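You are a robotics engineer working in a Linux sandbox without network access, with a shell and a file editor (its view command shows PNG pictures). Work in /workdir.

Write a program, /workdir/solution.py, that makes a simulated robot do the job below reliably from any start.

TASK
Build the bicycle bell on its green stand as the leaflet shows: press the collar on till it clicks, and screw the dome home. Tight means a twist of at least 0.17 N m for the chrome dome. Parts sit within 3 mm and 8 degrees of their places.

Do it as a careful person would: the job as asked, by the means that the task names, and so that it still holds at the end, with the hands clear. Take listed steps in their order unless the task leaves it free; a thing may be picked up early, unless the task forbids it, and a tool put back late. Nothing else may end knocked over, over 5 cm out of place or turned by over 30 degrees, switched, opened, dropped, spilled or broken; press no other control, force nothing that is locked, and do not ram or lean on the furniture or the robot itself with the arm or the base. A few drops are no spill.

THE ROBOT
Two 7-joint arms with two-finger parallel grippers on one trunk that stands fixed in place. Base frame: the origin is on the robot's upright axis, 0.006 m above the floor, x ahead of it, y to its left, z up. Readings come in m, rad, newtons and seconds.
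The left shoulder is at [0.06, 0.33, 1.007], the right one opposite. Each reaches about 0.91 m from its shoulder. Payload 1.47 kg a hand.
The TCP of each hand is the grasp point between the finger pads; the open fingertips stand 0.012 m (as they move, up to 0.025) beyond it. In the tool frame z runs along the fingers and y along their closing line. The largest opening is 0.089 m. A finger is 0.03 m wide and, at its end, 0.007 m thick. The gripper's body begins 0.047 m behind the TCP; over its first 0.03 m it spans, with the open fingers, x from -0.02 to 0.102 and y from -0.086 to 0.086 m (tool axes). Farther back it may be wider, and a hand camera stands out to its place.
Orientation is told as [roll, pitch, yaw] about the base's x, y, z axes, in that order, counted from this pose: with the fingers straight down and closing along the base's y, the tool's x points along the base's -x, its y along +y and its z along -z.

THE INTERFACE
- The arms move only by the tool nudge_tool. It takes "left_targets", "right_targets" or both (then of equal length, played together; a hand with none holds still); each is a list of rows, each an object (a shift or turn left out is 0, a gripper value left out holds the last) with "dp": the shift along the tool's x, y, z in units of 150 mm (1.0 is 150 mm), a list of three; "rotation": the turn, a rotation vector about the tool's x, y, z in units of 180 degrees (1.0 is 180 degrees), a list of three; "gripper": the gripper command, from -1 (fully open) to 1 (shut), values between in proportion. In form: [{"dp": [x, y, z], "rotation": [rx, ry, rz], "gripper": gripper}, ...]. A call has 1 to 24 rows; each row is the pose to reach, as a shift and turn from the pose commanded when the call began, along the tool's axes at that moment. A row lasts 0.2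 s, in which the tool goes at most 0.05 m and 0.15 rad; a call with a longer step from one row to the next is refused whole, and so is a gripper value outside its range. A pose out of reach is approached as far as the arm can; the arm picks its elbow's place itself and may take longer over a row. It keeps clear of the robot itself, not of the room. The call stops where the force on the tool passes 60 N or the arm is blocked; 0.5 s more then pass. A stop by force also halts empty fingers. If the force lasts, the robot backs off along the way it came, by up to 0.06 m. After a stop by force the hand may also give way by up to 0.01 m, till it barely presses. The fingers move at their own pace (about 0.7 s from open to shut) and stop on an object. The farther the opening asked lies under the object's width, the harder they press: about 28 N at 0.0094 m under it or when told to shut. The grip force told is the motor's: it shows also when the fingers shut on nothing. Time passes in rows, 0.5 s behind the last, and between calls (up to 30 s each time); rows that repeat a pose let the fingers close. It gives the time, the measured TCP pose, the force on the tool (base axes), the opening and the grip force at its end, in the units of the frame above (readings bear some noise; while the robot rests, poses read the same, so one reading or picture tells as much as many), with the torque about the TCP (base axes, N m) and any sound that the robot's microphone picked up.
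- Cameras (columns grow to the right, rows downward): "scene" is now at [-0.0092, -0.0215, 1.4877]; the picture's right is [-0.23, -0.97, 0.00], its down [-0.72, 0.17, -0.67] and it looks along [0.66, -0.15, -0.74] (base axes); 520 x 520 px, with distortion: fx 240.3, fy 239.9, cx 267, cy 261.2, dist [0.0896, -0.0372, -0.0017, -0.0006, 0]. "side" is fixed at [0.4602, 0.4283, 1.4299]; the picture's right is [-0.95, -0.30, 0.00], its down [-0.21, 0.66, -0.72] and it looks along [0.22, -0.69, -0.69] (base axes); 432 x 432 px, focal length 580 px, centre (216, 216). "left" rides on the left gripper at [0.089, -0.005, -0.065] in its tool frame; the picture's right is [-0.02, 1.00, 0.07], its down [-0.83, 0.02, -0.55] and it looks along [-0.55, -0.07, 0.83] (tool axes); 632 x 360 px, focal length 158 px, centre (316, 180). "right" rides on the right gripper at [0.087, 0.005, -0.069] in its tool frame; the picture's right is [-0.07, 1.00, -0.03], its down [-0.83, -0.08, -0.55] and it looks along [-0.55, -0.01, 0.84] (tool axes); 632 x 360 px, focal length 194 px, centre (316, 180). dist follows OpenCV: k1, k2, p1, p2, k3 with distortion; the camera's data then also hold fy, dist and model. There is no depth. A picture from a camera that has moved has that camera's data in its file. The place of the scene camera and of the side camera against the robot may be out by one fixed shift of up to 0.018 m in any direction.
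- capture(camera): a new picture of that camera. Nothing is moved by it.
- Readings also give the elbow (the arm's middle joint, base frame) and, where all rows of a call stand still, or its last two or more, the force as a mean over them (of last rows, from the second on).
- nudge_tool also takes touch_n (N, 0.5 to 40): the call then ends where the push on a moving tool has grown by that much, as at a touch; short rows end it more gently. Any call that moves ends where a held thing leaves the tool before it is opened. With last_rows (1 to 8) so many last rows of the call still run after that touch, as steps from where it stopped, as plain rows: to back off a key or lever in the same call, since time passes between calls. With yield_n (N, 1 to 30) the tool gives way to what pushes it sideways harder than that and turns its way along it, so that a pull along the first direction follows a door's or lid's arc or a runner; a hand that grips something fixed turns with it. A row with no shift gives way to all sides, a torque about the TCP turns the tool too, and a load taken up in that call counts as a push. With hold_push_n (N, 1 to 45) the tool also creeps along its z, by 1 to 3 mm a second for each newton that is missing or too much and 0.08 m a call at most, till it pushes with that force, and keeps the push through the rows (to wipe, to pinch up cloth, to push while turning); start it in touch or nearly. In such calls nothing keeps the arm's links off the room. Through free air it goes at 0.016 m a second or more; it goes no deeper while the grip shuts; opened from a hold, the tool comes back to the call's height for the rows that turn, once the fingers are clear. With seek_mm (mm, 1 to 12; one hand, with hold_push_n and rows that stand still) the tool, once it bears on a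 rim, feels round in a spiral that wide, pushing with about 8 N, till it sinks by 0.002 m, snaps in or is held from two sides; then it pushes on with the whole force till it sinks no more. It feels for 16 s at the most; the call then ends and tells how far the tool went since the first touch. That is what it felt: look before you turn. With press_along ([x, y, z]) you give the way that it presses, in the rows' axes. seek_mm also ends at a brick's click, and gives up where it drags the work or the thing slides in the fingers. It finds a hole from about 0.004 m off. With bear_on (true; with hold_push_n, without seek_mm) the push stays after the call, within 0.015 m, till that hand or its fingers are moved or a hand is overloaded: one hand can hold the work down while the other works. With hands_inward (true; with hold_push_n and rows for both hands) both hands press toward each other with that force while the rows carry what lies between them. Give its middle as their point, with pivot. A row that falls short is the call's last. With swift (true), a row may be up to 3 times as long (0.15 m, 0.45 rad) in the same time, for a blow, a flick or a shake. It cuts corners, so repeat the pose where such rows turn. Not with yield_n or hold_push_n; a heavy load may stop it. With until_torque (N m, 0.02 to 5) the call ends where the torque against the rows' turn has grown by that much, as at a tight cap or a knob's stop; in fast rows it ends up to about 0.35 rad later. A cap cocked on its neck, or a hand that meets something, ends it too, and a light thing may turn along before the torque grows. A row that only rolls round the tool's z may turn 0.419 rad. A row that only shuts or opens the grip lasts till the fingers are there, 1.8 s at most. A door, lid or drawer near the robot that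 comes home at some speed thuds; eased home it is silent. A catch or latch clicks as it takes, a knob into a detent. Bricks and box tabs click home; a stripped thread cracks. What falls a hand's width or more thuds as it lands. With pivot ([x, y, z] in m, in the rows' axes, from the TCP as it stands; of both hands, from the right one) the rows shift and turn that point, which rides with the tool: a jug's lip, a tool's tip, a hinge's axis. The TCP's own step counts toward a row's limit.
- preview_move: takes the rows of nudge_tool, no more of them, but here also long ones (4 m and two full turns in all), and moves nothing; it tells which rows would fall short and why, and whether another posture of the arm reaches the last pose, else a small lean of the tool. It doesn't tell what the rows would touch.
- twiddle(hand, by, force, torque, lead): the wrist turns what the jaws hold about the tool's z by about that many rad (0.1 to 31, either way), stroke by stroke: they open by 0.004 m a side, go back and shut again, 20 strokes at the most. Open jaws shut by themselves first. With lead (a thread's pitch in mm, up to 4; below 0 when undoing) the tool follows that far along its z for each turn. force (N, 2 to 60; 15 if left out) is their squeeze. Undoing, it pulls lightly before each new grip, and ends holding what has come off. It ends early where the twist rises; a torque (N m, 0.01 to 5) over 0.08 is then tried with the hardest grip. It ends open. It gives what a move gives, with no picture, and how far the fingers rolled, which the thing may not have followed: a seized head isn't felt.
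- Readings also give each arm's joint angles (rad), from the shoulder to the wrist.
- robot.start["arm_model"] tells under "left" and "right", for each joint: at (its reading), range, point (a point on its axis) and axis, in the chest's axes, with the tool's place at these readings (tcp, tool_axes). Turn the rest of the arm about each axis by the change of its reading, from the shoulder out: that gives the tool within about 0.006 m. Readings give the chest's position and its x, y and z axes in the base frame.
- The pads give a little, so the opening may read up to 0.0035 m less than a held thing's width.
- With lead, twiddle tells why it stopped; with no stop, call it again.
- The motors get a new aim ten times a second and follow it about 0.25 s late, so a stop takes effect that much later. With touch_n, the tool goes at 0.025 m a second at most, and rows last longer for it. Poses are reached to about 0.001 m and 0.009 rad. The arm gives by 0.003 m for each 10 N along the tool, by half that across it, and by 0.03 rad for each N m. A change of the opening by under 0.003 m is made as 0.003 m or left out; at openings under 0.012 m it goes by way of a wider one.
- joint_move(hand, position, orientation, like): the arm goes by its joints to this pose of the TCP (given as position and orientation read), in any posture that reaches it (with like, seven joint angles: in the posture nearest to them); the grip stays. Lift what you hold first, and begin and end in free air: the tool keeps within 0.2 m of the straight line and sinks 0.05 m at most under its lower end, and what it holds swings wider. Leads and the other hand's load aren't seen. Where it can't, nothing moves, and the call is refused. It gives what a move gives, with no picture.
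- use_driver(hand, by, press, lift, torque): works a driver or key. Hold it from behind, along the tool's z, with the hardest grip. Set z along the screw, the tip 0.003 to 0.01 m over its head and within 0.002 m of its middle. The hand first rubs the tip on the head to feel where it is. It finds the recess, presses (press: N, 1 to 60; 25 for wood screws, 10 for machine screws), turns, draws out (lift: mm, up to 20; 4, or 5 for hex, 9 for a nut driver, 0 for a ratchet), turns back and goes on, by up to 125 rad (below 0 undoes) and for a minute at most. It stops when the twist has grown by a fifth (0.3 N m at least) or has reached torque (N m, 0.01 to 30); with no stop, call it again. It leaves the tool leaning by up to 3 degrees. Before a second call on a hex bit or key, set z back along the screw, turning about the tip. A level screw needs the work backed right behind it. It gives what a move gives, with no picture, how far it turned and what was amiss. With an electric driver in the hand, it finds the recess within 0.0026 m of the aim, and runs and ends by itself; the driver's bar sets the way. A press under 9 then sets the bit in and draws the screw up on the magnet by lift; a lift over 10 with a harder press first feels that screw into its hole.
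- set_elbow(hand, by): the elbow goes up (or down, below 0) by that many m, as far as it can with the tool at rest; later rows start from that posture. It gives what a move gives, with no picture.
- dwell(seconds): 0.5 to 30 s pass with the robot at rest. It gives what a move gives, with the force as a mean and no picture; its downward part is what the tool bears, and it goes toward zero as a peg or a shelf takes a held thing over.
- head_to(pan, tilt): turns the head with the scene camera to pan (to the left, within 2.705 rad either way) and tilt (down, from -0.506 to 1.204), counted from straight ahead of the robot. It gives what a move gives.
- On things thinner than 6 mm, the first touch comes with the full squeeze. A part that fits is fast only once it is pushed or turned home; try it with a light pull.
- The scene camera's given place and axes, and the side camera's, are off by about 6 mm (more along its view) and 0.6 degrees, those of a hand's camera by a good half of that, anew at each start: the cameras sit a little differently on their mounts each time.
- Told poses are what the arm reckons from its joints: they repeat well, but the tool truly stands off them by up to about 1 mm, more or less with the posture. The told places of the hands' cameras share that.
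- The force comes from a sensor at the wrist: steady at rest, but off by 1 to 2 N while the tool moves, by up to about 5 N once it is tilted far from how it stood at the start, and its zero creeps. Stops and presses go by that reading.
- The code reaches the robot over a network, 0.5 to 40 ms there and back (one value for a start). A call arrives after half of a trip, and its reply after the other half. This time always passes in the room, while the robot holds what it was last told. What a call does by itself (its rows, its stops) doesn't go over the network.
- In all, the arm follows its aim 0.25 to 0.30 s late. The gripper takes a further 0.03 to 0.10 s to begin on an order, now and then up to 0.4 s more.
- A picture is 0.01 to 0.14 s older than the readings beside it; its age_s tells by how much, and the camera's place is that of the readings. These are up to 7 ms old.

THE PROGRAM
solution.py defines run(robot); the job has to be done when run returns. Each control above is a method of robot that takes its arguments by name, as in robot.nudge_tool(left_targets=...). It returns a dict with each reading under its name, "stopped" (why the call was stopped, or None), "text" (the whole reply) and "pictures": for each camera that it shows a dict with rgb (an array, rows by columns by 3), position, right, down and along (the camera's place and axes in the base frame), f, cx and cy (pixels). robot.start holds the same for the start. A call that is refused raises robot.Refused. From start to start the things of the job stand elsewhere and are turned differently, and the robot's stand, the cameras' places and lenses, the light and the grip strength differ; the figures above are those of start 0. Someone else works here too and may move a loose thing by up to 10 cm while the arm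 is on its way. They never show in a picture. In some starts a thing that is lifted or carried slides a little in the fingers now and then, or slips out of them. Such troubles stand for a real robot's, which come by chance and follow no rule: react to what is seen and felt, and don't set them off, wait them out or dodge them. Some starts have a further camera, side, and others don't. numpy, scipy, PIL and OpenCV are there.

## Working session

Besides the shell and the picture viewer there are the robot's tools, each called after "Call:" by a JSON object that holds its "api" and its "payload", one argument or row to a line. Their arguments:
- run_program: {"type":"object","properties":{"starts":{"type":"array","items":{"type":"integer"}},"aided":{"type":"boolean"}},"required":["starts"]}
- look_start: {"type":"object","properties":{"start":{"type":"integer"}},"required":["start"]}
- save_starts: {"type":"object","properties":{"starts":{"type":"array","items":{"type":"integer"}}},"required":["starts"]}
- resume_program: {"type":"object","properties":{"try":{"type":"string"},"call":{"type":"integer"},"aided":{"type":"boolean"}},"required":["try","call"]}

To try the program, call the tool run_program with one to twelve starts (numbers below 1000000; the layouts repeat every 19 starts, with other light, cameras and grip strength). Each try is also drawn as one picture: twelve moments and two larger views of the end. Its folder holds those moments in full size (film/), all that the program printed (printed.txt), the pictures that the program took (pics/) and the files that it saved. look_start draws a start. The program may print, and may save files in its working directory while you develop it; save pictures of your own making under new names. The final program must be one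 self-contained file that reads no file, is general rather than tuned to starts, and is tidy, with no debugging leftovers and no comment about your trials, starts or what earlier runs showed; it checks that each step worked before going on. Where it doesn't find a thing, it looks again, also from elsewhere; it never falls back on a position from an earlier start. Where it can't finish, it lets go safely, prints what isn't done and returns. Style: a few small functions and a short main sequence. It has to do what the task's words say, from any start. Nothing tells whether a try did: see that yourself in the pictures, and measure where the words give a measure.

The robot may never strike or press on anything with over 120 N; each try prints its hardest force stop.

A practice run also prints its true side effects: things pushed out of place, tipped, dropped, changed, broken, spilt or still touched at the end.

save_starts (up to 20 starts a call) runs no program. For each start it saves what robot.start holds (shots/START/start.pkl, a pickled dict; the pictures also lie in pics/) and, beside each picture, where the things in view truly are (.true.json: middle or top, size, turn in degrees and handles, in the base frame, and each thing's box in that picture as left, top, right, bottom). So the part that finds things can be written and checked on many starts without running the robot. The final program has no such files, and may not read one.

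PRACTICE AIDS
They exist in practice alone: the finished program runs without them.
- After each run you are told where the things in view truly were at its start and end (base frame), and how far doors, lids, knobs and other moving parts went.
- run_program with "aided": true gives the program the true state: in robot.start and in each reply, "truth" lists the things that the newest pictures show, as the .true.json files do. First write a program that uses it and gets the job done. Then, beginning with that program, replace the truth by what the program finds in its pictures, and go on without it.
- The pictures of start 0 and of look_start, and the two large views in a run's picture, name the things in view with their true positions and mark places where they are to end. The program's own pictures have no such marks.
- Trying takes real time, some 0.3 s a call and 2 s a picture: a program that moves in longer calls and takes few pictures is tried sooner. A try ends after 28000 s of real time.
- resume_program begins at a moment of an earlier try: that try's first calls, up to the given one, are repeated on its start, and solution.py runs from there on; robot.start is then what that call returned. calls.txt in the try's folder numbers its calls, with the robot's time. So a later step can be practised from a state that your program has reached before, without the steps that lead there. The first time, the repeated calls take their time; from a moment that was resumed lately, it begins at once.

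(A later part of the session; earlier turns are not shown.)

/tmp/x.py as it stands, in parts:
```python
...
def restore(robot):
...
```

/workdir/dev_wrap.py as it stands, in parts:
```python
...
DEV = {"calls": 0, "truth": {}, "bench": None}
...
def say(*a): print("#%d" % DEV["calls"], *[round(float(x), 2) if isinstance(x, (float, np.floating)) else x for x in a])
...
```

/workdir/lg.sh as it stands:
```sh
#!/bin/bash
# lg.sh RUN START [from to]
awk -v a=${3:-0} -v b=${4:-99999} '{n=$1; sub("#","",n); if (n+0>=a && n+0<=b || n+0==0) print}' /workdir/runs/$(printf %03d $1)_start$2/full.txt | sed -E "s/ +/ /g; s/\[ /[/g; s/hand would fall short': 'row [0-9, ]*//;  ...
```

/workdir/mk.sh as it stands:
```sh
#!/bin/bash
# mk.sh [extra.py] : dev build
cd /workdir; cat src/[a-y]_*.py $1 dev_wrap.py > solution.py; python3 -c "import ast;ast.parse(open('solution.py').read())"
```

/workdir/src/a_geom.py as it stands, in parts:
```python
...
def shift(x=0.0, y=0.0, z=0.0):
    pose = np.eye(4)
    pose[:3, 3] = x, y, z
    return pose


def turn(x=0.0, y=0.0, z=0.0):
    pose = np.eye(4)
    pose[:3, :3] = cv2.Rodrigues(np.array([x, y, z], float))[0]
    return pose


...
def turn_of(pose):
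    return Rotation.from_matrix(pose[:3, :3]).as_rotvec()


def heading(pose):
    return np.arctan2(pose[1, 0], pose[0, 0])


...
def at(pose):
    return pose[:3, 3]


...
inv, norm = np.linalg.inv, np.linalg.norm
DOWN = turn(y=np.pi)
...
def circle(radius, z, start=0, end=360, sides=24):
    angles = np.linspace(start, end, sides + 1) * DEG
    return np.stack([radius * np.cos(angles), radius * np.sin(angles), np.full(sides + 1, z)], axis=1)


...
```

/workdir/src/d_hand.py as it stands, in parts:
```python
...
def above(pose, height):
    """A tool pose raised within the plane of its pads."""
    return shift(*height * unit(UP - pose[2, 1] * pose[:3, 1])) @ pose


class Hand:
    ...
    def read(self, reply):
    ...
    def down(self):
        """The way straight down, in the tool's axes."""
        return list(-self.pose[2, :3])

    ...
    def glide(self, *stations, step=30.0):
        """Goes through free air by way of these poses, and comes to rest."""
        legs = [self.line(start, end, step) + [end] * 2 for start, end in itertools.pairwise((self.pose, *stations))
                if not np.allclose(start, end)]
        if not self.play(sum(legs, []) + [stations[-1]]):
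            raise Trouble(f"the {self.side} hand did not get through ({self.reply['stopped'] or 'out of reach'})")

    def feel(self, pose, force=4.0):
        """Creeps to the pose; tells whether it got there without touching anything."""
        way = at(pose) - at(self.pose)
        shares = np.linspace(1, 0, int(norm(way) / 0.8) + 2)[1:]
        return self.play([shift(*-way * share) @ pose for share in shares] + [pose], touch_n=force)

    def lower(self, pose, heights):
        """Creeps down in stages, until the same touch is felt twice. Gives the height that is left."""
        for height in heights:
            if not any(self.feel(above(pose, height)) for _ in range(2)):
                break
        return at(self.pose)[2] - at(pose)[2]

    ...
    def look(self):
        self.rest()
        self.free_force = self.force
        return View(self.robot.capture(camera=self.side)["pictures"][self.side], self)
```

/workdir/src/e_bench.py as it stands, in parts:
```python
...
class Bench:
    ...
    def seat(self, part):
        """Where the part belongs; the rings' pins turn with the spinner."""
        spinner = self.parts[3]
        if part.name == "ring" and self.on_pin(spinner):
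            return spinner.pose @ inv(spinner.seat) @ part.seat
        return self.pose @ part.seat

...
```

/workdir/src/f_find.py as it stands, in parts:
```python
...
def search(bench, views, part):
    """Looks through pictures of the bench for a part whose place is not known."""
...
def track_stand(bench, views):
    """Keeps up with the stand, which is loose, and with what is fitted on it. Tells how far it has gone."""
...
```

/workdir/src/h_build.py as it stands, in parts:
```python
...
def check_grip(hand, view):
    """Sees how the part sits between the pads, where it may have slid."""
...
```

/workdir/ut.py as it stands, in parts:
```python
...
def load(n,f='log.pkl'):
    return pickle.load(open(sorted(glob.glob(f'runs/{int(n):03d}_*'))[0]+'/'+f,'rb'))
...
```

```bash
cd /workdir && sed -n 100,120p src/b_kit.py; grep -v "^ *'" st.py | cut -c1-220 | head -40; grep -h -A1 " touched " runs/03[4-7]_*/full.txt runs/040*/full.txt | grep touched | sed -E 's/ +/ /g' | cut -c1-60
```

```text
              *[((-17, y, 1), flat, 2) for y in (-2, 2)]],
             (*LEVER_PIN, FLOOR, 35.8), PIN_TOP - FLOOR, symmetry=1),
        Part("spring", size, [lathe((5.65, 0), (5.65, 8.1))], (4.3, 8.1),
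             [((0, 0, 5.6), across, 11.4), ((0, 2.5, 4), flat, 8.1)],
             (*LEVER_PIN, FLOOR + 2, 103), PIN_TOP - FLOOR - 2, slack=2.8, reversible=True),
        Part("cog", size, [lathe((8.75, 4), (8.75, 9.5)), lathe((4, 0), (4, 10.2), sides=16)], (2.2, 10.2),
             [((0, 0, 6), across, 18), ((0, 0, 8.5), across, 18), ((0, 7, 6.75), flat, 5.5)],
             (*COG_PIN, FLOOR, 12), PIN_TOP - FLOOR, slack=3),
        Part("spinner", size, spinner, (3.52, BAR),
             [((0, 0, 13), across, 12), ((0, 0, 13), along, 46.4), ((0, 0, 5), along, 9.5),
              *[((10, y, 13), flat, 2.9) for y in (-3.5, 3.5)]], (0, 0, FLOOR, 0), POST_TOP - FLOOR, symmetry=2),
        *[Part("ring", size, [lathe((6.55, 0), (6.55, 4.1))], (2.8, 4.1),
               [((0, 0, 2.9), across, 13.4), ((0, 0, 4.6), across, 13.4), ((0, 3, 2), flat, 4.1)],
               (x, 0, FLOOR + BAR, 0), 6.5, reversible=True) for x in ends],
        Part("collar", size, [lathe((6.05, 0), (6.05, COLLAR))], (3.1, COLLAR),
             [((0, 0, 5.3), across, 12), ((0, 0, 1.8), across, 12), ((0, 2.5, COLLAR / 2), flat, COLLAR)],
             (0, 0, FLOOR + BAR, 0), POST_TOP - FLOOR - BAR, slack=4),
        Part("dome", size, [lathe((29.5, 0), *crown, sides=36)], None, [((0, 0, z), across, 59) for z in (3.8, 6.3)],
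             (0, 0, RIM + 1, 98), POST_TOP - RIM - 1)]


# python3 st.py RUN START call > state snippet for resumed tries
import sys,pickle,glob,base64,numpy as np
L=pickle.load(open(f'/workdir/runs/{int(sys.argv[1]):03d}_start{sys.argv[2]}/log.pkl','rb'))
from lib import views,learn_backdrops
b,W=views(sys.argv[1],sys.argv[2]);n=[v.n for v in W if 'survey' in v.tag][0];b.pose=W[n].r['stand'];learn_backdrops(b,W[:n])
s=dict(L['start']);s.pop('truth',0);s['pictures']={k:{a:b for a,b in p.items() if a!='rgb'} for k,p in s['pictures'].items()}
V=[v for v in L['views'] if v['call']<=int(sys.argv[3])+1][-1];N=([v for v in L['views'] if v['call']>V['call']] or [V])[0]
d=dict(start=s,errors=L['errors'],stand=V['stand'],board=V['board'],size=L['size'],parts=N['parts'],fitted=V['fitted'],edge=V['edge'],back=[(h.backdrops,h.bell) for h in b.hands])
print(f'''
import base64,pickle
def restore(robot):
    d=pickle.loads(base64.b64decode({base64.b64encode(pickle.dumps(d))!r}))
    robot.start=d['start'];b=Bench(robot);b.set_kit(d['stand'],d['size']);b.board_pose=d['board']
    for h,e,k in zip(b.hands,d['errors'],d['back']): h.mount_error,h.arm_error=e;h.backdrops,h.bell=k;h.rest()
    for p,T,f in zip(b.parts,d['parts'],d['fitted']): p.pose=np.eye(4) if T is None else T;p.lost=T is None;p.fitted=f;p.loose=p.loose and not f
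    b.set_next_edge(d['edge'])
    return b
#637 touched [ 0.01 -0.02 3.16] [2.4 1.1 1. ]
#489 touched [-0.28 0.19 1.74] [-0.1 -0.8 4. ]
#700 touched [0.26 0.27 3.31] [ 1.5 -0.3 0.8]
#505 touched [ 0.3 -0.36 2.45] [ 0.3 -0.4 0.5]
#640 touched [-0.08 0.04 2.77] [0.4 0.9 0.2]
#459 touched [ 0.42 -0.01 2.35] [1.6 0.4 0.6]
#495 touched [-0.03 0.3 2.93] [ 0.4 -0.1 1. ]
#610 touched [-0.2 0.31 2.36] [-1.3 1.8 0.5]
#491 touched [0.29 0.24 1.91] [0.6 0.3 1.1]
#497 touched [ 0.04 -0.19 2.9 ] [ 1.4 1.1 -0.4]
#461 touched [0.1 0.08 2.98] [ 0.5 -0.7 1. ]
#534 touched [0.01 0.15 2.67] [-0.6 0. 0.2]
#533 touched [-0.18 -0.41 2.37] [0.8 0.8 0. ]
#525 touched [-0.34 0.06 3.45] [1.1 0.6 0.2]
#491 touched [-0.13 -0. 2.11] [ 0.1 -0.1 -0.5]
#586 touched [ 0.04 -0.23 3.04] [0.5 1. 0.1]
#942 touched [0.12 0.1 2.6 ] [ 0.2 1.3 -0.2]
#517 touched [0.37 0.03 3.04] [ 1.9 -0.6 -0.1]
#489 touched [-0.28 -0. 2.37] [-0.2 -1.7 -1.3]
#608 touched [0.29 0.13 2.97] [-1.3 -0.4 1.2]
#551 touched [-0.04 0.11 2.9 ] [ 0.3 -0.2 0.9]
#626 touched [0.38 0.08 2.84] [-0.2 -0.6 0.3]
#615 touched [-0.01 -0.73 3.09] [ 0.3 -1.8 1.5]
#558 touched [0.2 0.75 1.41] [-0.7 -0.5 0.8]
```

```bash
cd /workdir && python3 st.py 40 82 551 > /tmp/x.py; python3 - >> /tmp/x.py <<'E'
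import pickle
L=pickle.load(open('/workdir/runs/040_start82/log.pkl','rb'))
v=[v for v in L['views'] if v['call']==551][0]
print("GRIP=np.array(%r)"%v['grip'].tolist())
print('''
def run(robot):
    bench = restore(robot); hand = bench.hands[1]; part = bench.parts[-1]
    hand.load, hand.grip, hand.width = part, GRIP, 55.17
    put = bench.seat(part) @ inv(GRIP); put[:3,:3] = hand.pose[:3,:3]
    def tell(tag):
        T = {t["name"]: t for t in DEV["last"]["truth"]}
        say(tag, at(hand.pose) - at(put), hand.opening, hand.force, hand.torque, [(n, np.round(np.array(T[n]["centre"]) * 1000, 1), T[n]["tilt"]) for n in ("chrome dome", "spinner", "collar", "bell base") if n in T])
    view = hand.look(); tell("start")
    track_stand(bench, [view]); check_grip(hand, view)
    goal = shift(*at(bench.seat(part)) - at(put @ hand.grip)) @ put
    say(at(bench.seat(part)), at(goal) - at(put))
    _play = hand.play
    def play(*a, **k):
        r = _play(*a, **k); tell("play"); return r
    hand.play = play
    stages = (part.entry + 3, part.entry + 1, *np.arange(part.entry - 3, part.slack + 1, -5), part.slack - 1)
    hand.lower(goal, stages)
    hand.play([shift(*offset) @ hand.pose for offset in circle(0.8, 0, sides=12)] + [hand.pose] * 3, hold_push_n=4, press_along=hand.down())
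    hand.look(); tell("end")
''')
E
./mk.sh /tmp/x.py
```

```text
(no output)
```

Call:
{"api": "resume_program", "payload": {
  "try": "040_start82",
  "call": 551,
  "aided": true
}}

```text
start 82: the program ran to its end; ended at 1091 s after 14 calls; force stops 0; side effects: bell dome is still touched; picture: runs/042_start82/film.png
truly, at the start (base frame, m): thumb lever middle [0.597, -0.025, 0.745], turned -30.0 degrees; lever spring middle [0.693, 0.116, 0.754], turned -168.0 degrees; cog middle [0.624, 0.099, 0.754], turned -112.0 degrees; spinner middle [0.75, 0.079, 0.754], turned -101.0 degrees; striker ring middle [0.658, -0.059, 0.754], turned 115.0 degrees; chrome dome middle [0.788, -0.123, 0.755], turned 61.0 degrees; black lock nut middle [0.537, 0.322, 0.754], turned -77.0 degrees; lock washer middle [0.515, 0.375, 0.755], turned -77.0 degrees; hub cone middle [0.598, 0.336, 0.755], turned -77.0 degrees; bell base middle [0.678, 0.029, 0.786], turned -76.0 degrees; snap ring middle [0.571, 0.408, 0.755], turned -77.0 degrees; bicycle bell board middle [0.675, 0.028, 0.744], turned -76.0 degrees; driver middle [0.667, 0.362, 0.756], turned -77.0 degrees; hub sprocket middle [0.533, 0.495, 0.754], turned -77.0 degrees; ball cage middle [0.652, 0.444, 0.756], turned -77.0 degrees
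truly, at the end (base frame, m): thumb lever middle [0.656, 0.033, 0.813], turned -78.0 degrees; lever spring middle [0.661, 0.027, 0.809], turned -179.0 degrees; cog middle [0.681, 0.017, 0.808], turned -120.0 degrees; spinner middle [0.678, 0.029, 0.813], turned -74.0 degrees; chrome dome middle [0.678, 0.029, 0.823], turned 167.0 degrees; bell base middle [0.677, 0.029, 0.786], turned -76.0 degrees; bicycle bell board middle [0.675, 0.028, 0.744], turned -76.0 degrees; leaflet middle [0.884, 0.117, 0.866], turned -78.0 degrees; black lock nut middle [0.537, 0.322, 0.754], turned -77.0 degrees; lock washer middle [0.515, 0.375, 0.755], turned -77.0 degrees; hub cone middle [0.598, 0.336, 0.755], turned -77.0 degrees; snap ring middle [0.571, 0.408, 0.755], turned -77.0 degrees; driver middle [0.667, 0.362, 0.756], turned -77.0 degrees; hub sprocket middle [0.533, 0.495, 0.754], turned -77.0 degrees; ball cage middle [0.652, 0.444, 0.756], turned -77.0 degrees; ball ring middle [0.629, 0.529, 0.751], turned -77.0 degrees
```

```bash
cd /workdir && W=330 ./lg.sh 42 82 | sed 's/array//g; s/chrome //; s/bell //'
```

```text
#4 start [0.44 -0.24 23.74] 54.0 [-0.4 -0.5 0.1] [0.06 -0.08 0. ] [('dome', ([678., 29., 844.]), 1), ('spinner', ([678., 29., 813.]), 0), ('base', ([677., 29., 786.]), 0)]
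#4 stand 0.66 1 [-0.63 0.09] 0.08
#4 in hand [0.68 0.17 0.51 0.51 0.5 0.14] [0.07 0.14 0.07]
#4 held [1.4 -1. 89.5] lean 0 | true d [-0.5 0.4 0.2] tilt 1
#4 [677.38 28.97 809.55] [-0.68 0.23 0.02]
#5 play [-0.56 0.66 21.24] 54.0 [-0.6 -0.7 0.1] [0.09 -0.11 0. ] [('dome', ([677., 30., 842.]), 1), ('spinner', ([678., 29., 813.]), 0), ('base', ([677., 29., 786.]), 0)]
#6 play [-0.66 0.66 20.04] 54.0 [-0.5 -0.6 -0.1] [0.07 -0.11 0.01] [('dome', ([677., 30., 841.]), 1), ('spinner', ([678., 29., 813.]), 0), ('base', ([677., 29., 786.]), 0)]
#7 play [-0.26 -0.54 15.34] 54.0 [-0.6 -0.6 0. ] [0.06 -0.13 0.01] [('dome', ([678., 29., 836.]), 1), ('spinner', ([678., 29., 813.]), 0), ('base', ([677., 29., 786.]), 0)]
#8 play [-0.56 0.86 11.14] 54.0 [-0.7 -0.6 -0.1] [0.07 -0.12 0.01] [('dome', ([677., 30., 832.]), 1), ('spinner', ([678., 29., 813.]), 0), ('base', ([677., 29., 786.]), 0)]
#9 play [-1.26 -0.14 5.44] 54.0 [-0.5 -0.8 0.2] [0.1 -0.11 0.01] [('dome', ([677., 29., 826.]), 1), ('spinner', ([678., 29., 813.]), 0), ('base', ([677., 29., 786.]), 0)]
 #10 nudge_tool row 10: touch {} 
#10 play [-0.36 0.16 2.24] 54.0 [-0.5 -0.5 0.8] [0.08 -0.1 0.01] [('dome', ([678., 29., 823.]), 0), ('spinner', ([678., 29., 813.]), 0), ('base', ([676., 29., 786.]), 0)]
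 #11 nudge_tool row 4: touch {} 
#11 play [-0.26 0.16 2.24] 54.0 [-0.8 -0.7 0.8] [0.08 -0.13 0. ] [('dome', ([678., 29., 823.]), 0), ('spinner', ([678., 29., 813.]), 0), ('base', ([677., 29., 786.]), 0)]
#12 play [0.04 0.26 2.14] 54.0 [1.7 -0.7 3.1] [0.26 -0.04 0.03] [('dome', ([678., 29., 823.]), 0), ('spinner', ([678., 29., 813.]), 0), ('base', ([677., 29., 786.]), 0)]
#14 end [-0.06 0.26 2.14] 54.0 [1.5 -0.8 3.4] [0.27 -0.04 0.03] [('dome', ([678., 29., 823.]), 0), ('spinner', ([678., 29., 813.]), 0), ('base', ([677., 29., 786.]), 0)]
```

```bash
cd /workdir && python3 st.py 40 82 551 > /tmp/x.py; cat >> /tmp/x.py <<'E'

def run(robot):
    say("Error", robot.start["text"][:10])
    bench = restore(robot); hand = bench.hands[1]
    hand.look()
    T = {t["name"]: t for t in DEV["last"]["truth"]}
    say("Error", hand.opening, hand.force, hand.torque, *[(n[:3], *np.round(np.array(T[n]["centre"]) * 1000).tolist(), T[n]["tilt"]) for n in ("chrome dome", "spinner", "collar", "bell base") if n in T])
E
./mk.sh /tmp/x.py
```

```text
(no output)
```

Call:
{"api": "resume_program", "payload": {
  "try": "040_start82",
  "call": 559,
  "aided": true
}}

```text
start 82: the program ran to its end; ended at 1090 s after 4 calls; force stops 0; side effects: bell dome is still touched; picture: runs/043_start82/film.png
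truly, at the start (base frame, m): thumb lever middle [0.597, -0.025, 0.745], turned -30.0 degrees; lever spring middle [0.693, 0.116, 0.754], turned -168.0 degrees; cog middle [0.624, 0.099, 0.754], turned -112.0 degrees; spinner middle [0.75, 0.079, 0.754], turned -101.0 degrees; striker ring middle [0.658, -0.059, 0.754], turned 115.0 degrees; chrome dome middle [0.788, -0.123, 0.755], turned 61.0 degrees; black lock nut middle [0.537, 0.322, 0.754], turned -77.0 degrees; lock washer middle [0.515, 0.375, 0.755], turned -77.0 degrees; hub cone middle [0.598, 0.336, 0.755], turned -77.0 degrees; bell base middle [0.678, 0.029, 0.786], turned -76.0 degrees; snap ring middle [0.571, 0.408, 0.755], turned -77.0 degrees; bicycle bell board middle [0.675, 0.028, 0.744], turned -76.0 degrees; driver middle [0.667, 0.362, 0.756], turned -77.0 degrees; hub sprocket middle [0.533, 0.495, 0.754], turned -77.0 degrees; ball cage middle [0.652, 0.444, 0.756], turned -77.0 degrees
truly, at the end (base frame, m): thumb lever middle [0.653, 0.035, 0.813], turned -85.0 degrees; chrome dome middle [0.679, 0.031, 0.825], turned 168.0 degrees; bell base middle [0.673, 0.03, 0.786], turned -78.0 degrees; bicycle bell board middle [0.675, 0.028, 0.744], turned -76.0 degrees; leaflet middle [0.884, 0.117, 0.866], turned -78.0 degrees; black lock nut middle [0.537, 0.322, 0.754], turned -77.0 degrees; lock washer middle [0.515, 0.375, 0.755], turned -77.0 degrees; hub cone middle [0.598, 0.336, 0.755], turned -77.0 degrees; snap ring middle [0.571, 0.408, 0.755], turned -77.0 degrees; driver middle [0.667, 0.362, 0.756], turned -77.0 degrees; hub sprocket middle [0.533, 0.495, 0.754], turned -77.0 degrees; ball cage middle [0.652, 0.444, 0.756], turned -77.0 degrees; ball ring middle [0.629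, 0.529, 0.751], turned -77.0 degrees; axle stand middle [0.575, 0.623, 0.809], turned -77.0 degrees; hub gear board middle [0.546, 0.612, 0.746], turned -77.0 degrees
#0 Error t: 1086.7
#4 Error 54.4 [-0.9 -0.5  3.3] [ 0.09 -0.13  0.  ] ('chr', 679.0, 31.0, 825.0, 7) ('bel', 673.0, 30.0, 786.0, 0)
```

Call:
{"api": "resume_program", "payload": {
  "try": "040_start82",
  "call": 557,
  "aided": true
}}

```text
start 82: the program ran to its end; ended at 1084 s after 4 calls; force stops 0; side effects: bell dome is still touched; picture: runs/044_start82/film.png
truly, at the start (base frame, m): thumb lever middle [0.597, -0.025, 0.745], turned -30.0 degrees; lever spring middle [0.693, 0.116, 0.754], turned -168.0 degrees; cog middle [0.624, 0.099, 0.754], turned -112.0 degrees; spinner middle [0.75, 0.079, 0.754], turned -101.0 degrees; striker ring middle [0.658, -0.059, 0.754], turned 115.0 degrees; chrome dome middle [0.788, -0.123, 0.755], turned 61.0 degrees; black lock nut middle [0.537, 0.322, 0.754], turned -77.0 degrees; lock washer middle [0.515, 0.375, 0.755], turned -77.0 degrees; hub cone middle [0.598, 0.336, 0.755], turned -77.0 degrees; bell base middle [0.678, 0.029, 0.786], turned -76.0 degrees; snap ring middle [0.571, 0.408, 0.755], turned -77.0 degrees; bicycle bell board middle [0.675, 0.028, 0.744], turned -76.0 degrees; driver middle [0.667, 0.362, 0.756], turned -77.0 degrees; hub sprocket middle [0.533, 0.495, 0.754], turned -77.0 degrees; ball cage middle [0.652, 0.444, 0.756], turned -77.0 degrees
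truly, at the end (base frame, m): chrome dome middle [0.679, 0.03, 0.828], turned 168.0 degrees; bell base middle [0.673, 0.03, 0.786], turned -78.0 degrees; bicycle bell board middle [0.675, 0.028, 0.744], turned -76.0 degrees; leaflet middle [0.884, 0.117, 0.866], turned -78.0 degrees; black lock nut middle [0.537, 0.322, 0.754], turned -77.0 degrees; lock washer middle [0.515, 0.375, 0.755], turned -77.0 degrees; hub cone middle [0.598, 0.336, 0.755], turned -77.0 degrees; snap ring middle [0.571, 0.408, 0.755], turned -77.0 degrees; driver middle [0.667, 0.362, 0.756], turned -77.0 degrees; hub sprocket middle [0.533, 0.495, 0.754], turned -77.0 degrees; ball cage middle [0.652, 0.444, 0.756], turned -77.0 degrees; ball ring middle [0.629, 0.529, 0.751], turned -77.0 degrees; axle stand middle [0.575, 0.623, 0.809], turned -77.0 degrees; hub gear board middle [0.546, 0.612, 0.746], turned -77.0 degrees
#0 Error t: 1080.4
#4 Error 54.4 [-0.6 -0.6  0.2] [ 0.07 -0.12  0.01] ('chr', 679.0, 30.0, 828.0, 8) ('bel', 673.0, 30.0, 786.0, 0)
```

```bash
cd /workdir; python3 - <<'E'
import cv2,glob,numpy as np
ims=[]
for d in ('044','043'):
    f=sorted(glob.glob(f'runs/{d}_start82/pics/*right.png'))[-1];im=cv2.imread(f)
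    ims.append(cv2.resize(im[60:260,200:430],None,fx=3,fy=3,interpolation=cv2.INTER_CUBIC))
cv2.imwrite('v/a.png',np.hstack(ims))
E
```

```text
(no output)
```

View /workdir/v/a.png

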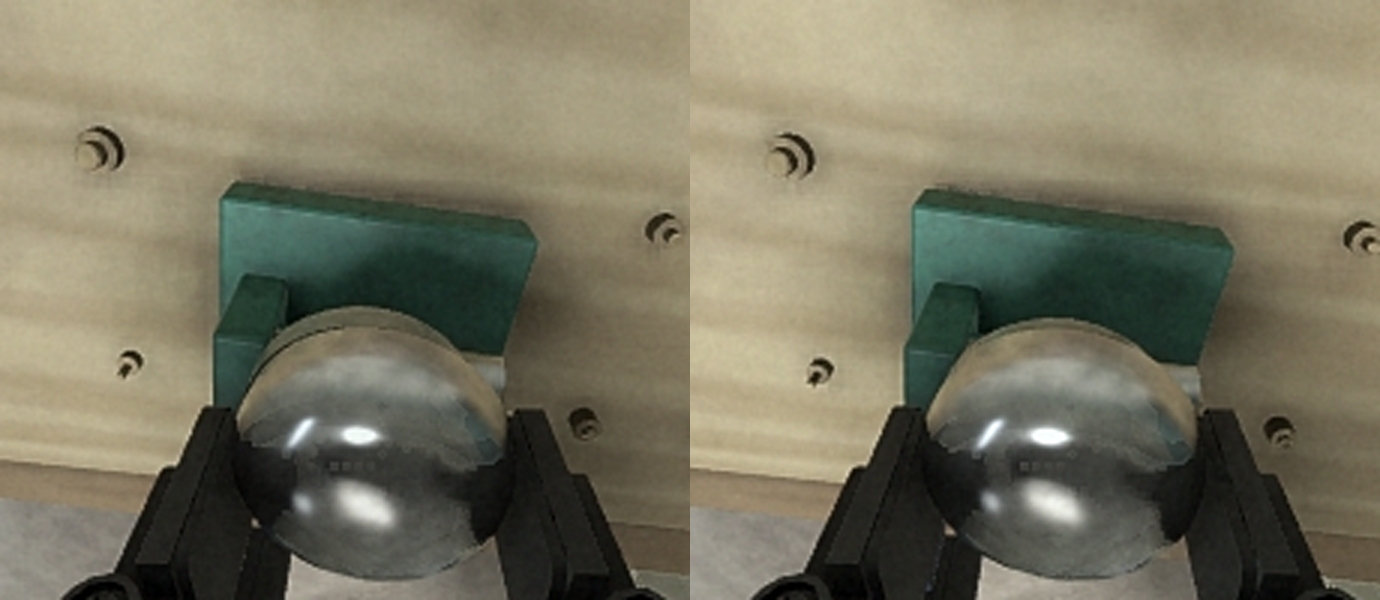

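```bash
cd /workdir; head -30 mot.py; W=190 ./lg.sh 40 79 | grep -B6 -A8 "Trouble" | grep -v "hover\|search\|lifted\|in hand" | head -60
```

```text
import numpy as np, cv2, pickle
from scipy.spatial.transform import Rotation as Rot
np.set_printoptions(precision=4,suppress=True,linewidth=160)
R0=np.diag([-1.,1,-1])
def rz(a): return Rot.from_euler('z',a).as_matrix()
def ry(a): return Rot.from_euler('y',a).as_matrix()
def rx(a): return Rot.from_euler('x',a).as_matrix()
def rv(w): return Rot.from_rotvec(w).as_matrix()
def lg(R): return Rot.from_matrix(R).as_rotvec()
class Arm:
    def __init__(s,robot,side,start=None):
        start=start or robot.start
        s.robot=robot;s.side=side;s.take(start)
        c=start['pictures'][side]; s.m=start['arm_model'][side]
        s.cp=s.R.T@(np.array(c['position'])-s.p); s.cR=s.R.T@np.array([c['right'],c['down'],c['along']]).T
    def take(s,r):
        s.r=r;s.p=np.array(r[s.side+'_position']);s.R=Rot.from_euler('xyz',r[s.side+'_orientation']).as_matrix()@R0
        s.q=np.array(r[s.side+'_joint angles']); s.F=np.array(r[s.side+'_force']); s.w=r[s.side+'_opening']
        return r
    def path(s,p,R,step,turn):
        D=s.R.T@R
        tw=np.arctan2(D[1,0]-D[0,1],D[0,0]+D[1,1])
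        sg=np.sign(np.dot(s.m['axis'][6],s.m['tool_axes'][2]))
        if abs(s.q[6]+sg*tw)>np.pi and abs(tw)>.6: tw-=np.sign(tw)*2*np.pi
        sw=lg(D@rz(-tw))
        n=int(max(1,np.ceil(np.linalg.norm(p-s.p)/step),np.ceil((np.linalg.norm(sw)+abs(tw))/turn)))
        return [(s.p+(p-s.p)*i/n,s.R@rv(sw*i/n)@rz(tw*i/n)) for i in range(1,n+1)]
    def play(s,poses,g=None,**k):
        rows=[dict(dp=list(s.R.T@(p-s.p)/.15),rotation=list(lg(s.R.T@R)/np.pi)) for p,R in poses]
        if g is not None:
#535 ring -0.0 0.4 True
#546 confirm dome 0.57 [206. -91.6 -3.2] lean 20 | true d [0.1 -0.9 0.7] tilt 19
#548 plan dome left interim w 58.44 72.44 tilt [-7. 11.] ends 2 at [-129. -16. 1.] yaw 75 grip [-1. -0. 24.] room 2.19
#559 closed 58.0 58.44 [-0.4 -0.4 0.5]
Trouble: no way is free for the left hand
#568 stand 0.6 1 [-0.26 -0.31] 0.4
#572 set down -0.58 [-0.4 -0.2 0.5]
#589 confirm dome 0.71 [-128.9 -14.2 -0. ] lean 0 | true d [-0.2 -0.3 -0.2] tilt 0
#590 plan dome left FIT w 58.44 72.44 tilt [-0. 0.] ends 0 at [-0. -0. 70.] yaw 83 grip [0. 0. 22.] room 1.65
#600 closed 58.3 58.44 [-0.2 -0.4 0.8]
#606 stand 0.62 1 [-0.5 0.14] -0.11
--
#636 stroke 0.14 [2. -0.7 3. ] 20.0 -89.83
#640 closed 58.3 58.44 [1. -2.8 2.5]
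#641 stroke 0.34 [2.1 -2.5 3.3] 30.0 -89.89
#645 closed 58.3 58.44 [0. -0.4 0.8]
 #646 nudge_tool row 3: the torque grew by the amount asked; the commanded pose is n {} 
#646 stroke 0.34 [0.1 -0.1 1.4] -40.0 -16.09
Trouble: the dome bears too soon
#666 confirm dome 0.62 [1.1 0.3 69.7] lean 0 | true d [0.2 0.1 3.2] tilt 0
#672 closed 58.0 58.44 [0. -0.4 1.1]
#673 stroke -0.06 [3.1 -1. 1.4] 30.0 -89.77
#677 closed 58.0 58.44 [0.1 -0.6 1. ]
#678 stroke -0.46 [3.6 -0.4 2.6] 30.0 -90.06
#682 closed 58.0 58.44 [-0.1 -0.6 0.7]
#683 stroke -0.46 [1.4 1.3 3.1] 30.0 -89.66
#687 closed 58.0 58.44 [-0.4 -0.5 0.6]
```

```bash
cd /workdir && python3 st.py 40 82 551 > /tmp/x.py; cat >> /tmp/x.py <<'E'

def run(robot):
    bench = restore(robot); hand = bench.hands[1]
    rng = np.random.default_rng(0)
    for base in (shift(0, 0, -8) @ hand.pose, shift(-60, -40, 10) @ hand.pose):
      base = shift(*at(base)) @ turn(z=heading(base @ DOWN)) @ DOWN
      res = {}
      for rep in range(5):
        for g in (1, 0.5, 0.2, 0):
            hand.glide(shift(*rng.uniform(-25, 0, 2), 35) @ base); hand.glide(shift(z=24) @ base)
            for h in (22, 20, 16, 11, 6, 1):
                goal = shift(z=h) @ base
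                err = at(hand.pose) - at(goal); err[2] = 0
                rot = turn_of(inv(goal) @ hand.pose)
                hand.feel(shift(*(1 - g) * err) @ goal @ turn(*(1 - g) * rot))
                if h < 12: res.setdefault(g, []).append((at(hand.pose) - at(goal))[:2])
      for g, e in res.items():
        e = np.array(e); say("Error", g, e.mean(0), e.std(0), norm(e, axis=1).max())
        say(e.T)
E
./mk.sh /tmp/x.py
```

```text
(no output)
```

Call:
{"api": "resume_program", "payload": {
  "try": "040_start82",
  "call": 551,
  "aided": true
}}

```text
start 82: the program ran to its end; ended at 1629 s after 322 calls; force stops 0; side effects: bell dome is still touched; picture: runs/045_start82/film.png
truly, at the start (base frame, m): thumb lever middle [0.597, -0.025, 0.745], turned -30.0 degrees; lever spring middle [0.693, 0.116, 0.754], turned -168.0 degrees; cog middle [0.624, 0.099, 0.754], turned -112.0 degrees; spinner middle [0.75, 0.079, 0.754], turned -101.0 degrees; striker ring middle [0.658, -0.059, 0.754], turned 115.0 degrees; chrome dome middle [0.788, -0.123, 0.755], turned 61.0 degrees; black lock nut middle [0.537, 0.322, 0.754], turned -77.0 degrees; lock washer middle [0.515, 0.375, 0.755], turned -77.0 degrees; hub cone middle [0.598, 0.336, 0.755], turned -77.0 degrees; bell base middle [0.678, 0.029, 0.786], turned -76.0 degrees; snap ring middle [0.571, 0.408, 0.755], turned -77.0 degrees; bicycle bell board middle [0.675, 0.028, 0.744], turned -76.0 degrees; driver middle [0.667, 0.362, 0.756], turned -77.0 degrees; hub sprocket middle [0.533, 0.495, 0.754], turned -77.0 degrees; ball cage middle [0.652, 0.444, 0.756], turned -77.0 degrees
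truly, at the end (base frame, m): thumb lever middle [0.655, 0.033, 0.813], turned -77.0 degrees; lever spring middle [0.66, 0.026, 0.809], turned 177.0 degrees; cog middle [0.681, 0.016, 0.808], turned -114.0 degrees; spinner middle [0.678, 0.029, 0.813], turned -76.0 degrees; striker ring middle [0.681, 0.014, 0.818], turned 97.0 degrees; striker ring middle [0.675, 0.043, 0.818], turned 122.0 degrees; collar middle [0.678, 0.029, 0.82], turned 72.0 degrees; chrome dome middle [0.618, -0.011, 0.85], turned 167.0 degrees; bell base middle [0.677, 0.029, 0.786], turned -77.0 degrees; bicycle bell board middle [0.675, 0.028, 0.744], turned -76.0 degrees; leaflet middle [0.884, 0.117, 0.866], turned -78.0 degrees; black lock nut middle [0.537, 0.322, 0.754], turned -77.0 degrees; lock washer middle [0.515, 0.375, 0.755], turned -77.0 degrees; hub cone middle [0.598, 0.336, 0.755], turned -77.0 degrees; snap ring middle [0.571, 0.408, 0.755], turned -77.0 degrees; hub sprocket middle [0.533, 0.495, 0.754], turned -77.0 degrees
#162 Error 1 [-0.09  0.07] [0.16 0.24] 0.58
#162 Error 0.5 [-0.01  0.03] [0.31 0.33] 1.08
#162 Error 0.2 [0.09 0.02] [0.32 0.3 ] 0.64
#162 Error 0 [ 0.31 -0.09] [0.23 0.29] 0.86
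#322 Error 1 [0.08 0.07] [0.26 0.27] 0.81
#322 Error 0.5 [0.04 0.09] [0.26 0.25] 0.61
#322 Error 0.2 [0.01 0.16] [0.26 0.14] 0.58
#322 Error 0 [ 0.07 -0.03] [0.3  0.27] 0.67
```

```bash
cd /workdir && python3 st.py 40 82 551 > /tmp/x.py; python3 - >> /tmp/x.py <<'E'
import pickle
L=pickle.load(open('/workdir/runs/040_start82/log.pkl','rb'))
v=[v for v in L['views'] if v['call']==551][0]
print("GRIP=np.array(%r)"%v['grip'].tolist())
print('''
def run(robot):
    bench = restore(robot); hand = bench.hands[1]; part = bench.parts[-1]
    hand.load, hand.grip, hand.width = part, GRIP, 55.17
    view = hand.look()
    say("Error", track_stand(bench, [view]))
    check_grip(hand, view)
    say("Error", at(inv(bench.seat(part)) @ hand.pose @ hand.grip))
    hand.glide(above(hand.pose, 40), step=6)
    hand.glide(shift(-40, -60, 0) @ hand.pose); hand.look()
    hand.glide(shift(0, 120, 0) @ hand.pose); hand.look()
''')
E
./mk.sh /tmp/x.py
```

```text
(no output)
```

Call:
{"api": "resume_program", "payload": {
  "try": "040_start82",
  "call": 559,
  "aided": true
}}

```text
start 82: the program ran to its end; ended at 1100 s after 11 calls; force stops 0; side effects: bell dome is still touched; picture: runs/046_start82/film.png
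truly, at the start (base frame, m): thumb lever middle [0.597, -0.025, 0.745], turned -30.0 degrees; lever spring middle [0.693, 0.116, 0.754], turned -168.0 degrees; cog middle [0.624, 0.099, 0.754], turned -112.0 degrees; spinner middle [0.75, 0.079, 0.754], turned -101.0 degrees; striker ring middle [0.658, -0.059, 0.754], turned 115.0 degrees; chrome dome middle [0.788, -0.123, 0.755], turned 61.0 degrees; black lock nut middle [0.537, 0.322, 0.754], turned -77.0 degrees; lock washer middle [0.515, 0.375, 0.755], turned -77.0 degrees; hub cone middle [0.598, 0.336, 0.755], turned -77.0 degrees; bell base middle [0.678, 0.029, 0.786], turned -76.0 degrees; snap ring middle [0.571, 0.408, 0.755], turned -77.0 degrees; bicycle bell board middle [0.675, 0.028, 0.744], turned -76.0 degrees; driver middle [0.667, 0.362, 0.756], turned -77.0 degrees; hub sprocket middle [0.533, 0.495, 0.754], turned -77.0 degrees; ball cage middle [0.652, 0.444, 0.756], turned -77.0 degrees
truly, at the end (base frame, m): thumb lever middle [0.653, 0.035, 0.813], turned -85.0 degrees; lever spring middle [0.658, 0.028, 0.809], turned 173.0 degrees; cog middle [0.677, 0.018, 0.808], turned -134.0 degrees; spinner middle [0.675, 0.031, 0.813], turned -85.0 degrees; striker ring middle [0.692, 0.025, 0.805], turned 32.0 degrees; striker ring middle [0.673, 0.046, 0.818], turned 74.0 degrees; collar middle [0.675, 0.03, 0.82], turned 71.0 degrees; chrome dome middle [0.639, 0.091, 0.863], turned 168.0 degrees; bell base middle [0.673, 0.03, 0.786], turned -78.0 degrees; bicycle bell board middle [0.675, 0.028, 0.744], turned -76.0 degrees; leaflet middle [0.884, 0.117, 0.866], turned -78.0 degrees; hub cone middle [0.598, 0.336, 0.755], turned -77.0 degrees; black lock nut middle [0.537, 0.322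, 0.754], turned -77.0 degrees; driver middle [0.667, 0.362, 0.756], turned -77.0 degrees; lock washer middle [0.515, 0.375, 0.755], turned -77.0 degrees; snap ring middle [0.571, 0.408, 0.755], turned -77.0 degrees
#4 Error 534.74
#4 Error [-11.84 268.22   1.45]
```

```bash
cd /workdir && python3 - <<'E'
import glob,re,numpy as np
for f in sorted(glob.glob('runs/03[67]_*/full.txt')+glob.glob('runs/040*/full.txt')):
    t=open(f).read()
    k=float(re.search(r'kit ([\d.]+)',t).group(1))
    s=[(float(a),int(n)) for a,n in re.findall(r' stand ([\d.]+) (\d+)',t)]
    a=np.array([x for x,_ in s])
    print(f[5:16],k,'min %.2f med %.2f ratio %.2f'%(a.min(),np.median(a),a.min()/k),[x for x in s if x[1]>1])
E
grep -n "track_stand" src/*.py
```

```text
036_start39 0.65 min 0.45 med 0.55 ratio 0.69 []
036_start40 0.55 min 0.43 med 0.54 ratio 0.78 []
036_start41 0.7 min 0.54 med 0.65 ratio 0.77 []
036_start42 0.64 min 0.53 med 0.63 ratio 0.83 []
036_start44 0.67 min 0.53 med 0.59 ratio 0.79 [(0.54, 22)]
036_start45 0.62 min 0.47 med 0.57 ratio 0.76 []
036_start47 0.65 min 0.55 med 0.67 ratio 0.85 []
036_start48 0.7 min 0.57 med 0.62 ratio 0.81 []
036_start49 0.63 min 0.48 med 0.61 ratio 0.76 []
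036_start50 0.68 min 0.45 med 0.56 ratio 0.66 [(0.56, 22)]
036_start52 0.71 min 0.55 med 0.68 ratio 0.77 []
036_start56 0.69 min 0.59 med 0.68 ratio 0.86 []
037_start48 0.7 min 0.56 med 0.66 ratio 0.80 []
037_start57 0.71 min 0.57 med 0.66 ratio 0.80 []
037_start58 0.71 min 0.46 med 0.58 ratio 0.65 []
037_start59 0.64 min 0.52 med 0.59 ratio 0.81 []
037_start60 0.66 min 0.48 med 0.57 ratio 0.73 []
037_start62 0.61 min 0.39 med 0.47 ratio 0.64 []
037_start65 0.68 min 0.47 med 0.64 ratio 0.69 []
037_start70 0.67 min 0.55 med 0.64 ratio 0.82 []
037_start72 0.67 min 0.60 med 0.67 ratio 0.90 []
037_start73 0.59 min 0.45 med 0.51 ratio 0.76 []
037_start74 0.71 min 0.56 med 0.69 ratio 0.79 []
037_start75 0.66 min 0.51 med 0.59 ratio 0.77 []
040_start78 0.55 min 0.48 med 0.48 ratio 0.87 []
040_start79 0.68 min 0.50 med 0.64 ratio 0.74 []
040_start82 0.62 min 0.49 med 0.59 ratio 0.79 []
src/f_find.py:266:def track_stand(bench, views):
src/f_find.py:321:    track_stand(bench, middle)
src/f_find.py:332:    track_stand(bench, views)
src/f_find.py:340:    track_stand(bench, views)
src/h_build.py:59:    track_stand(bench, bench.inspect(apply(bench.pose, RIM * UP), 170, 2))
src/h_build.py:119:    if track_stand(bench, [view]) > 3:
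```

```bash
cd /workdir && W=150 ./lg.sh 36 44 729 790 | grep -v "closed" | head -32;  W=150 ./lg.sh 36 50 | grep -B24 " stand 0.56 22"; grep -h -A3 " eased " runs/037*/full.txt runs/040*/full.txt | grep " stand " | sed -E 's/ +/ /g' | cut -d' ' -f5- | tr '\n' ';'; grep -h " bears " runs/037*/full.txt runs/040*/full.txt | sed -E 's/ +/ /g' | cut -d' ' -f3-
```

```text
Trouble: the left hand did not get through (out of reach)
#729 bears [0.66 1.22 0.39] [-9.8 -4.8 14.8] 0.0 [0.85 -0.18 0.74]
#731 twist 71.82 [3.7 0.2 0.7] -1.49 [-0.5 -0.53 89.19]
#732 twist 71.81 [4.3 0. 0.7] -2.46 [-0.6 -0.43 89.19]
#733 twist 138.39 [-0.9 2.1 2.4] -3.5 [-0.6 -0.33 89.29]
#734 twist 50.43 [2.7 0.7 2.1] -4.47 [-0.6 -0.33 89.29]
#735 twist 60.32 [3.1 0.5 1.9] -5.96 [-0.7 -0.23 89.19]
#736 twist 29.65 [0.6 0.8 0.6] -7.16 [-0.4 -0.03 89.19]
#737 twist -41.43 [4.1 -0.6 0.8] -8.59 [-0.2 0.37 89.19]
#738 twist -1.05 [-0.2 3.5 2.5] -10.2 [-0.3 0.27 89.19]
#739 twist 88.1 [2.8 2.2 0.7] -11.46 [-0.5 0.27 89.19]
#740 twist 138.17 [0.6 3.1 0.6] -12.55 [-0.5 0.37 89.09]
#741 twist 178.81 [-1.5 4.2 0.7] -13.58 [-0.4 0.37 89.19]
#742 twist 128.44 [3.2 1.3 0.6] -14.55 [-0.5 0.27 89.09]
#743 twist 177.21 [3.1 3.2 0.8] -15.18 [-0.4 0.47 89.29]
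#744 twist 107.27 [1.4 4.3 2. ] -16.1 [-0.5 0.37 89.29]
#745 twist 156.88 [2.9 3.4 0.6] -17.07 [-0.5 0.47 89.19]
#746 twist 176.68 [2.4 3.8 0.5] -17.88 [-0.5 0.57 89.19]
#747 twist 186.72 [3. 3.8 0.5] -18.56 [-0.4 0.57 89.19]
#748 twist 75.98 [3.1 4.7 0.4] -19.71 [-0.6 0.37 88.99]
#749 twist 327.85 [2.8 3.8 0.6] -20.57 [-0.5 0.07 89.09]
#751 eased [1.26 1.42 0.59] [-1.2 0.3 0.7] 0.0 [0.23 -0.13 0.51]
#752 up [0.36 0.52 2.79] [-2.5 -0.6 -1.6]
#768 stand 0.54 22 [4.97 -0.14] -6.46
#768 review dome [0.64 0.59 0.44 0.22 0.17 0.15 0.12] [-0.08 0.39 0.42] -0.44 [1.6 4.3 66.4] lean 1 | true d [-0.1 -0. 0.9] tilt 0
#768 lever -0.08 0.42 True
The bell is built.
#365 confirm collar 0.64 [79.8 15.3 -0. ] lean 0 | true d [-0.3 0.4 0.7] tilt 0
#366 plan collar right FIT w 11.36 20.36 tilt [-0. -0.] ends 0 at [0. 0. 74.] yaw -135 grip [-9. 0. 28.] room 1.57
#371 hover 0.44 True [0.5 -0.41 -0. ]
#377 closed 11.2 11.36 [0.2 -0.2 0.5]
#378 lifted 11.2 [0. 0.1 0. ]
#383 stand 0.45 1 [0.59 -0.43] -0.09
#383 in hand [0.46 0.2 0.24 0.36 0.18 0.18] [-0.18 -0.01 -0.2 ]
#383 held [0.2 0.8 90.8] lean 1 | true d [-0.4 0.1 -0.1] tilt 0
 #386 nudge_tool row 7: touch {} 
 #387 nudge_tool row 4: touch {} 
#387 blocked [0.58 0.19 10.83] [-0.2 0.1 0.6]
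 #388 nudge_tool row 3: it sank and bears again, or is held from two sides; the com {'the right tool went since the first touch': [-0.0003, -0.0002, -
#388 lowered [0.28 -0.01 2.53] [-0.5 -0.2 2.1]
#400 stand 0.59 1 [-0.12 -0.03] 0.07
#400 review collar [0.43 0.43 0.38 0.22 0.17] [-0.06 0.11 1.48] 0.08 [0. 0.8 75. ] lean 1 | true d [-0.4 -0.1 -0.3] tilt 0
#400 lever 0.64 0.48 True
#400 spinner 1.54 0.29 True
#400 ring -0.0 0.41 True
#400 ring -0.0 0.42 True
 #407 nudge_tool row 7: touch {} 
 #408 nudge_tool row 5: touch {} 
#408 touch 1.84 8.0 0.0
 #416 nudge_tool {'heard': 'snap'} 
#416 pressed 40 False [-0.46 0.02 0.04]
#429 stand 0.56 22 [-3.73 -1.75] -0.02
[ 0.84 -0.96] -0.11;[ 0.36 -0.44] -0.7;[ 1.2 -1.2] 1.37;[ 1.38 -0.7 ] 1.09;[0.85 0.07] -1.17;[ 0.66 -0.75] -0.18;[ 0.67 -0.61] -0.22;[ 0.69 -0.48] -0.32;[ 0.8 -0.24] -0.14;[ 1.54 -1.9 ] -0.96;[ 0.35 -0.04] 0.33;[ 0.85 -0.65] -0.29;[1.08 0.28] -1.66;[-0.06 -0.3 -0.11] [-6.9 5.4 14.9] 0.0 [ 0.87 0.23 -0.34]
[ 0.01 -0.41 -0.09] [-3.7 3.2 15.2] 0.0 [1.31 0.14 0.07]
[-0.34 -0.26 -0.78] [-5.6 1.6 15.1] 0.0 [ 1.28 -0.05 0.04]
nudge_tool stopped in row 3 (right hand): it sank and bears again, or is held from two sides; the com {'the right tool went since the first touch': [-0.0015, -0.0009, -0.0131]} 
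[ 0.03 -0.99 -0.49] [-6.5 4.9 15.1] 0.0 [ 1.02 -0.28 0.36]
[0.06 0.33 0.1 ] [-8.1 -5.6 15.2] 0.0 [-1.06 -0.05 0.03]
[ 0.4 -0.15 -1.35] [-6.7 6.6 15.3] 0.0 [ 0.86 0.11 -0.01]
[ 0.88 -0.98 -0.54] [-4.8 3.7 15.1] 0.0 [ 1.04 -0.01 0.12]
dome bears too soon
dome bears too soon
[ 0.57 -1.2 1.04] [-4.2 3.1 14.5] 0.0 [ 0.6 0.09 -0.28]
[ 0.47 -0.36 -0.07] [-4.5 2.7 14.4] 0.0 [ 1.06 -0.23 0.26]
[ 0.6 -0.37 -0.37] [-5.8 3.8 15. ] 0.0 [ 1.41 -0.17 0.81]
[-0.27 0.07 -0.33] [-6.3 3.6 15.2] 0.0 [1.31 0.03 0.27]
[0.42 0.09 0.71] [-5.3 4.7 15.7] 0.0 [ 0.82 -0.39 -0.08]
nudge_tool stopped in row 3 (left hand): it sank and bears again, or is held from two sides; the comm {'the left tool went since the first touch': [-0.0006, 0.0001, -0.0084]} 
dome bears too soon
[ 1.27 0.6 -0.24] [-5.9 -5.7 15. ] 0.0 [-1.4 -0.13 -0.05]
```

```bash
cd /workdir && python3 - <<'E'
import glob,re,numpy as np
for f in sorted(glob.glob('runs/03[67]_*/full.txt')+glob.glob('runs/040*/full.txt')):
    t=open(f).read()
    s=re.findall(r' twist ([-\d.]+) \[.*?\] ([-\d.]+)',t)
    if s: print(f[5:16],[round(float(a)) for a,_ in s][-9:],s[-1][1])
E
```

```text
036_start39 [111, 122, 94, 113, 133, 134, 133, 234, 350] -20.01
036_start40 [201, 201, 221, 191, 221, 241, 231, 241, 251] -19.2
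036_start41 [241, 232, 201, 241, 221, 242, 209, 230, 260] -2.41
036_start42 [130, 130, 120, 140, 120, 140, 120, 140, 370] -20.74
036_start44 [179, 128, 177, 107, 157, 177, 187, 76, 328] -20.57
036_start45 [64, 164, 105, 3, 45, -82, 115, 118, 258] -1.9
036_start47 [99, 209, 199, 179, 80, 89, 39, 210, 310] -23.39
036_start49 [110, 110, 120, 120, 110, 120, 120, 120, 521] -15.65
036_start50 [181, 220, 221, 211, 230, 220, 210, 221, 472] -0.46
036_start52 [140, 140, 150, 140, 150, 110, 140, 130, 370] -21.83
036_start56 [210, 210, 190, 210, 180, 190, 210, 200, 300] -22.7
037_start48 [101, 121, 111, 111, 111, 131, 101, 151, 511] -14.21
037_start57 [220, 220, 230, 220, 219, 210, 250, 230, 360] -18.68
037_start58 [130, 140, 130, 130, 130, 130, 140, 140, 390] -19.42
037_start59 [131, 141, 141, 141, 131, 141, 121, 131, 281] -15.3
037_start60 [188, 178, 168, 188, 168, 178, 168, 178, 309] -0.86
037_start62 [180, 150, 170, 150, 161, 170, 170, 180, 521] -18.79
037_start70 [181, 191, 171, 191, 201, 191, 201, 190, 331] -23.49
037_start72 [171, 191, 191, 221, 231, 231, 231, 221, 251] -16.0
037_start73 [210, 230, 210, 200, 210, 220, 210, 220, 469] -1.2
037_start74 [99, 109, 110, 110, 110, 100, 110, 120, 500] -12.2
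037_start75 [190, 179, 189, 189, 189, 179, 179, 199, 350] -22.01
040_start79 [189, 229, 219, 229, 229, 249, 239, 229, 269] -15.88
```

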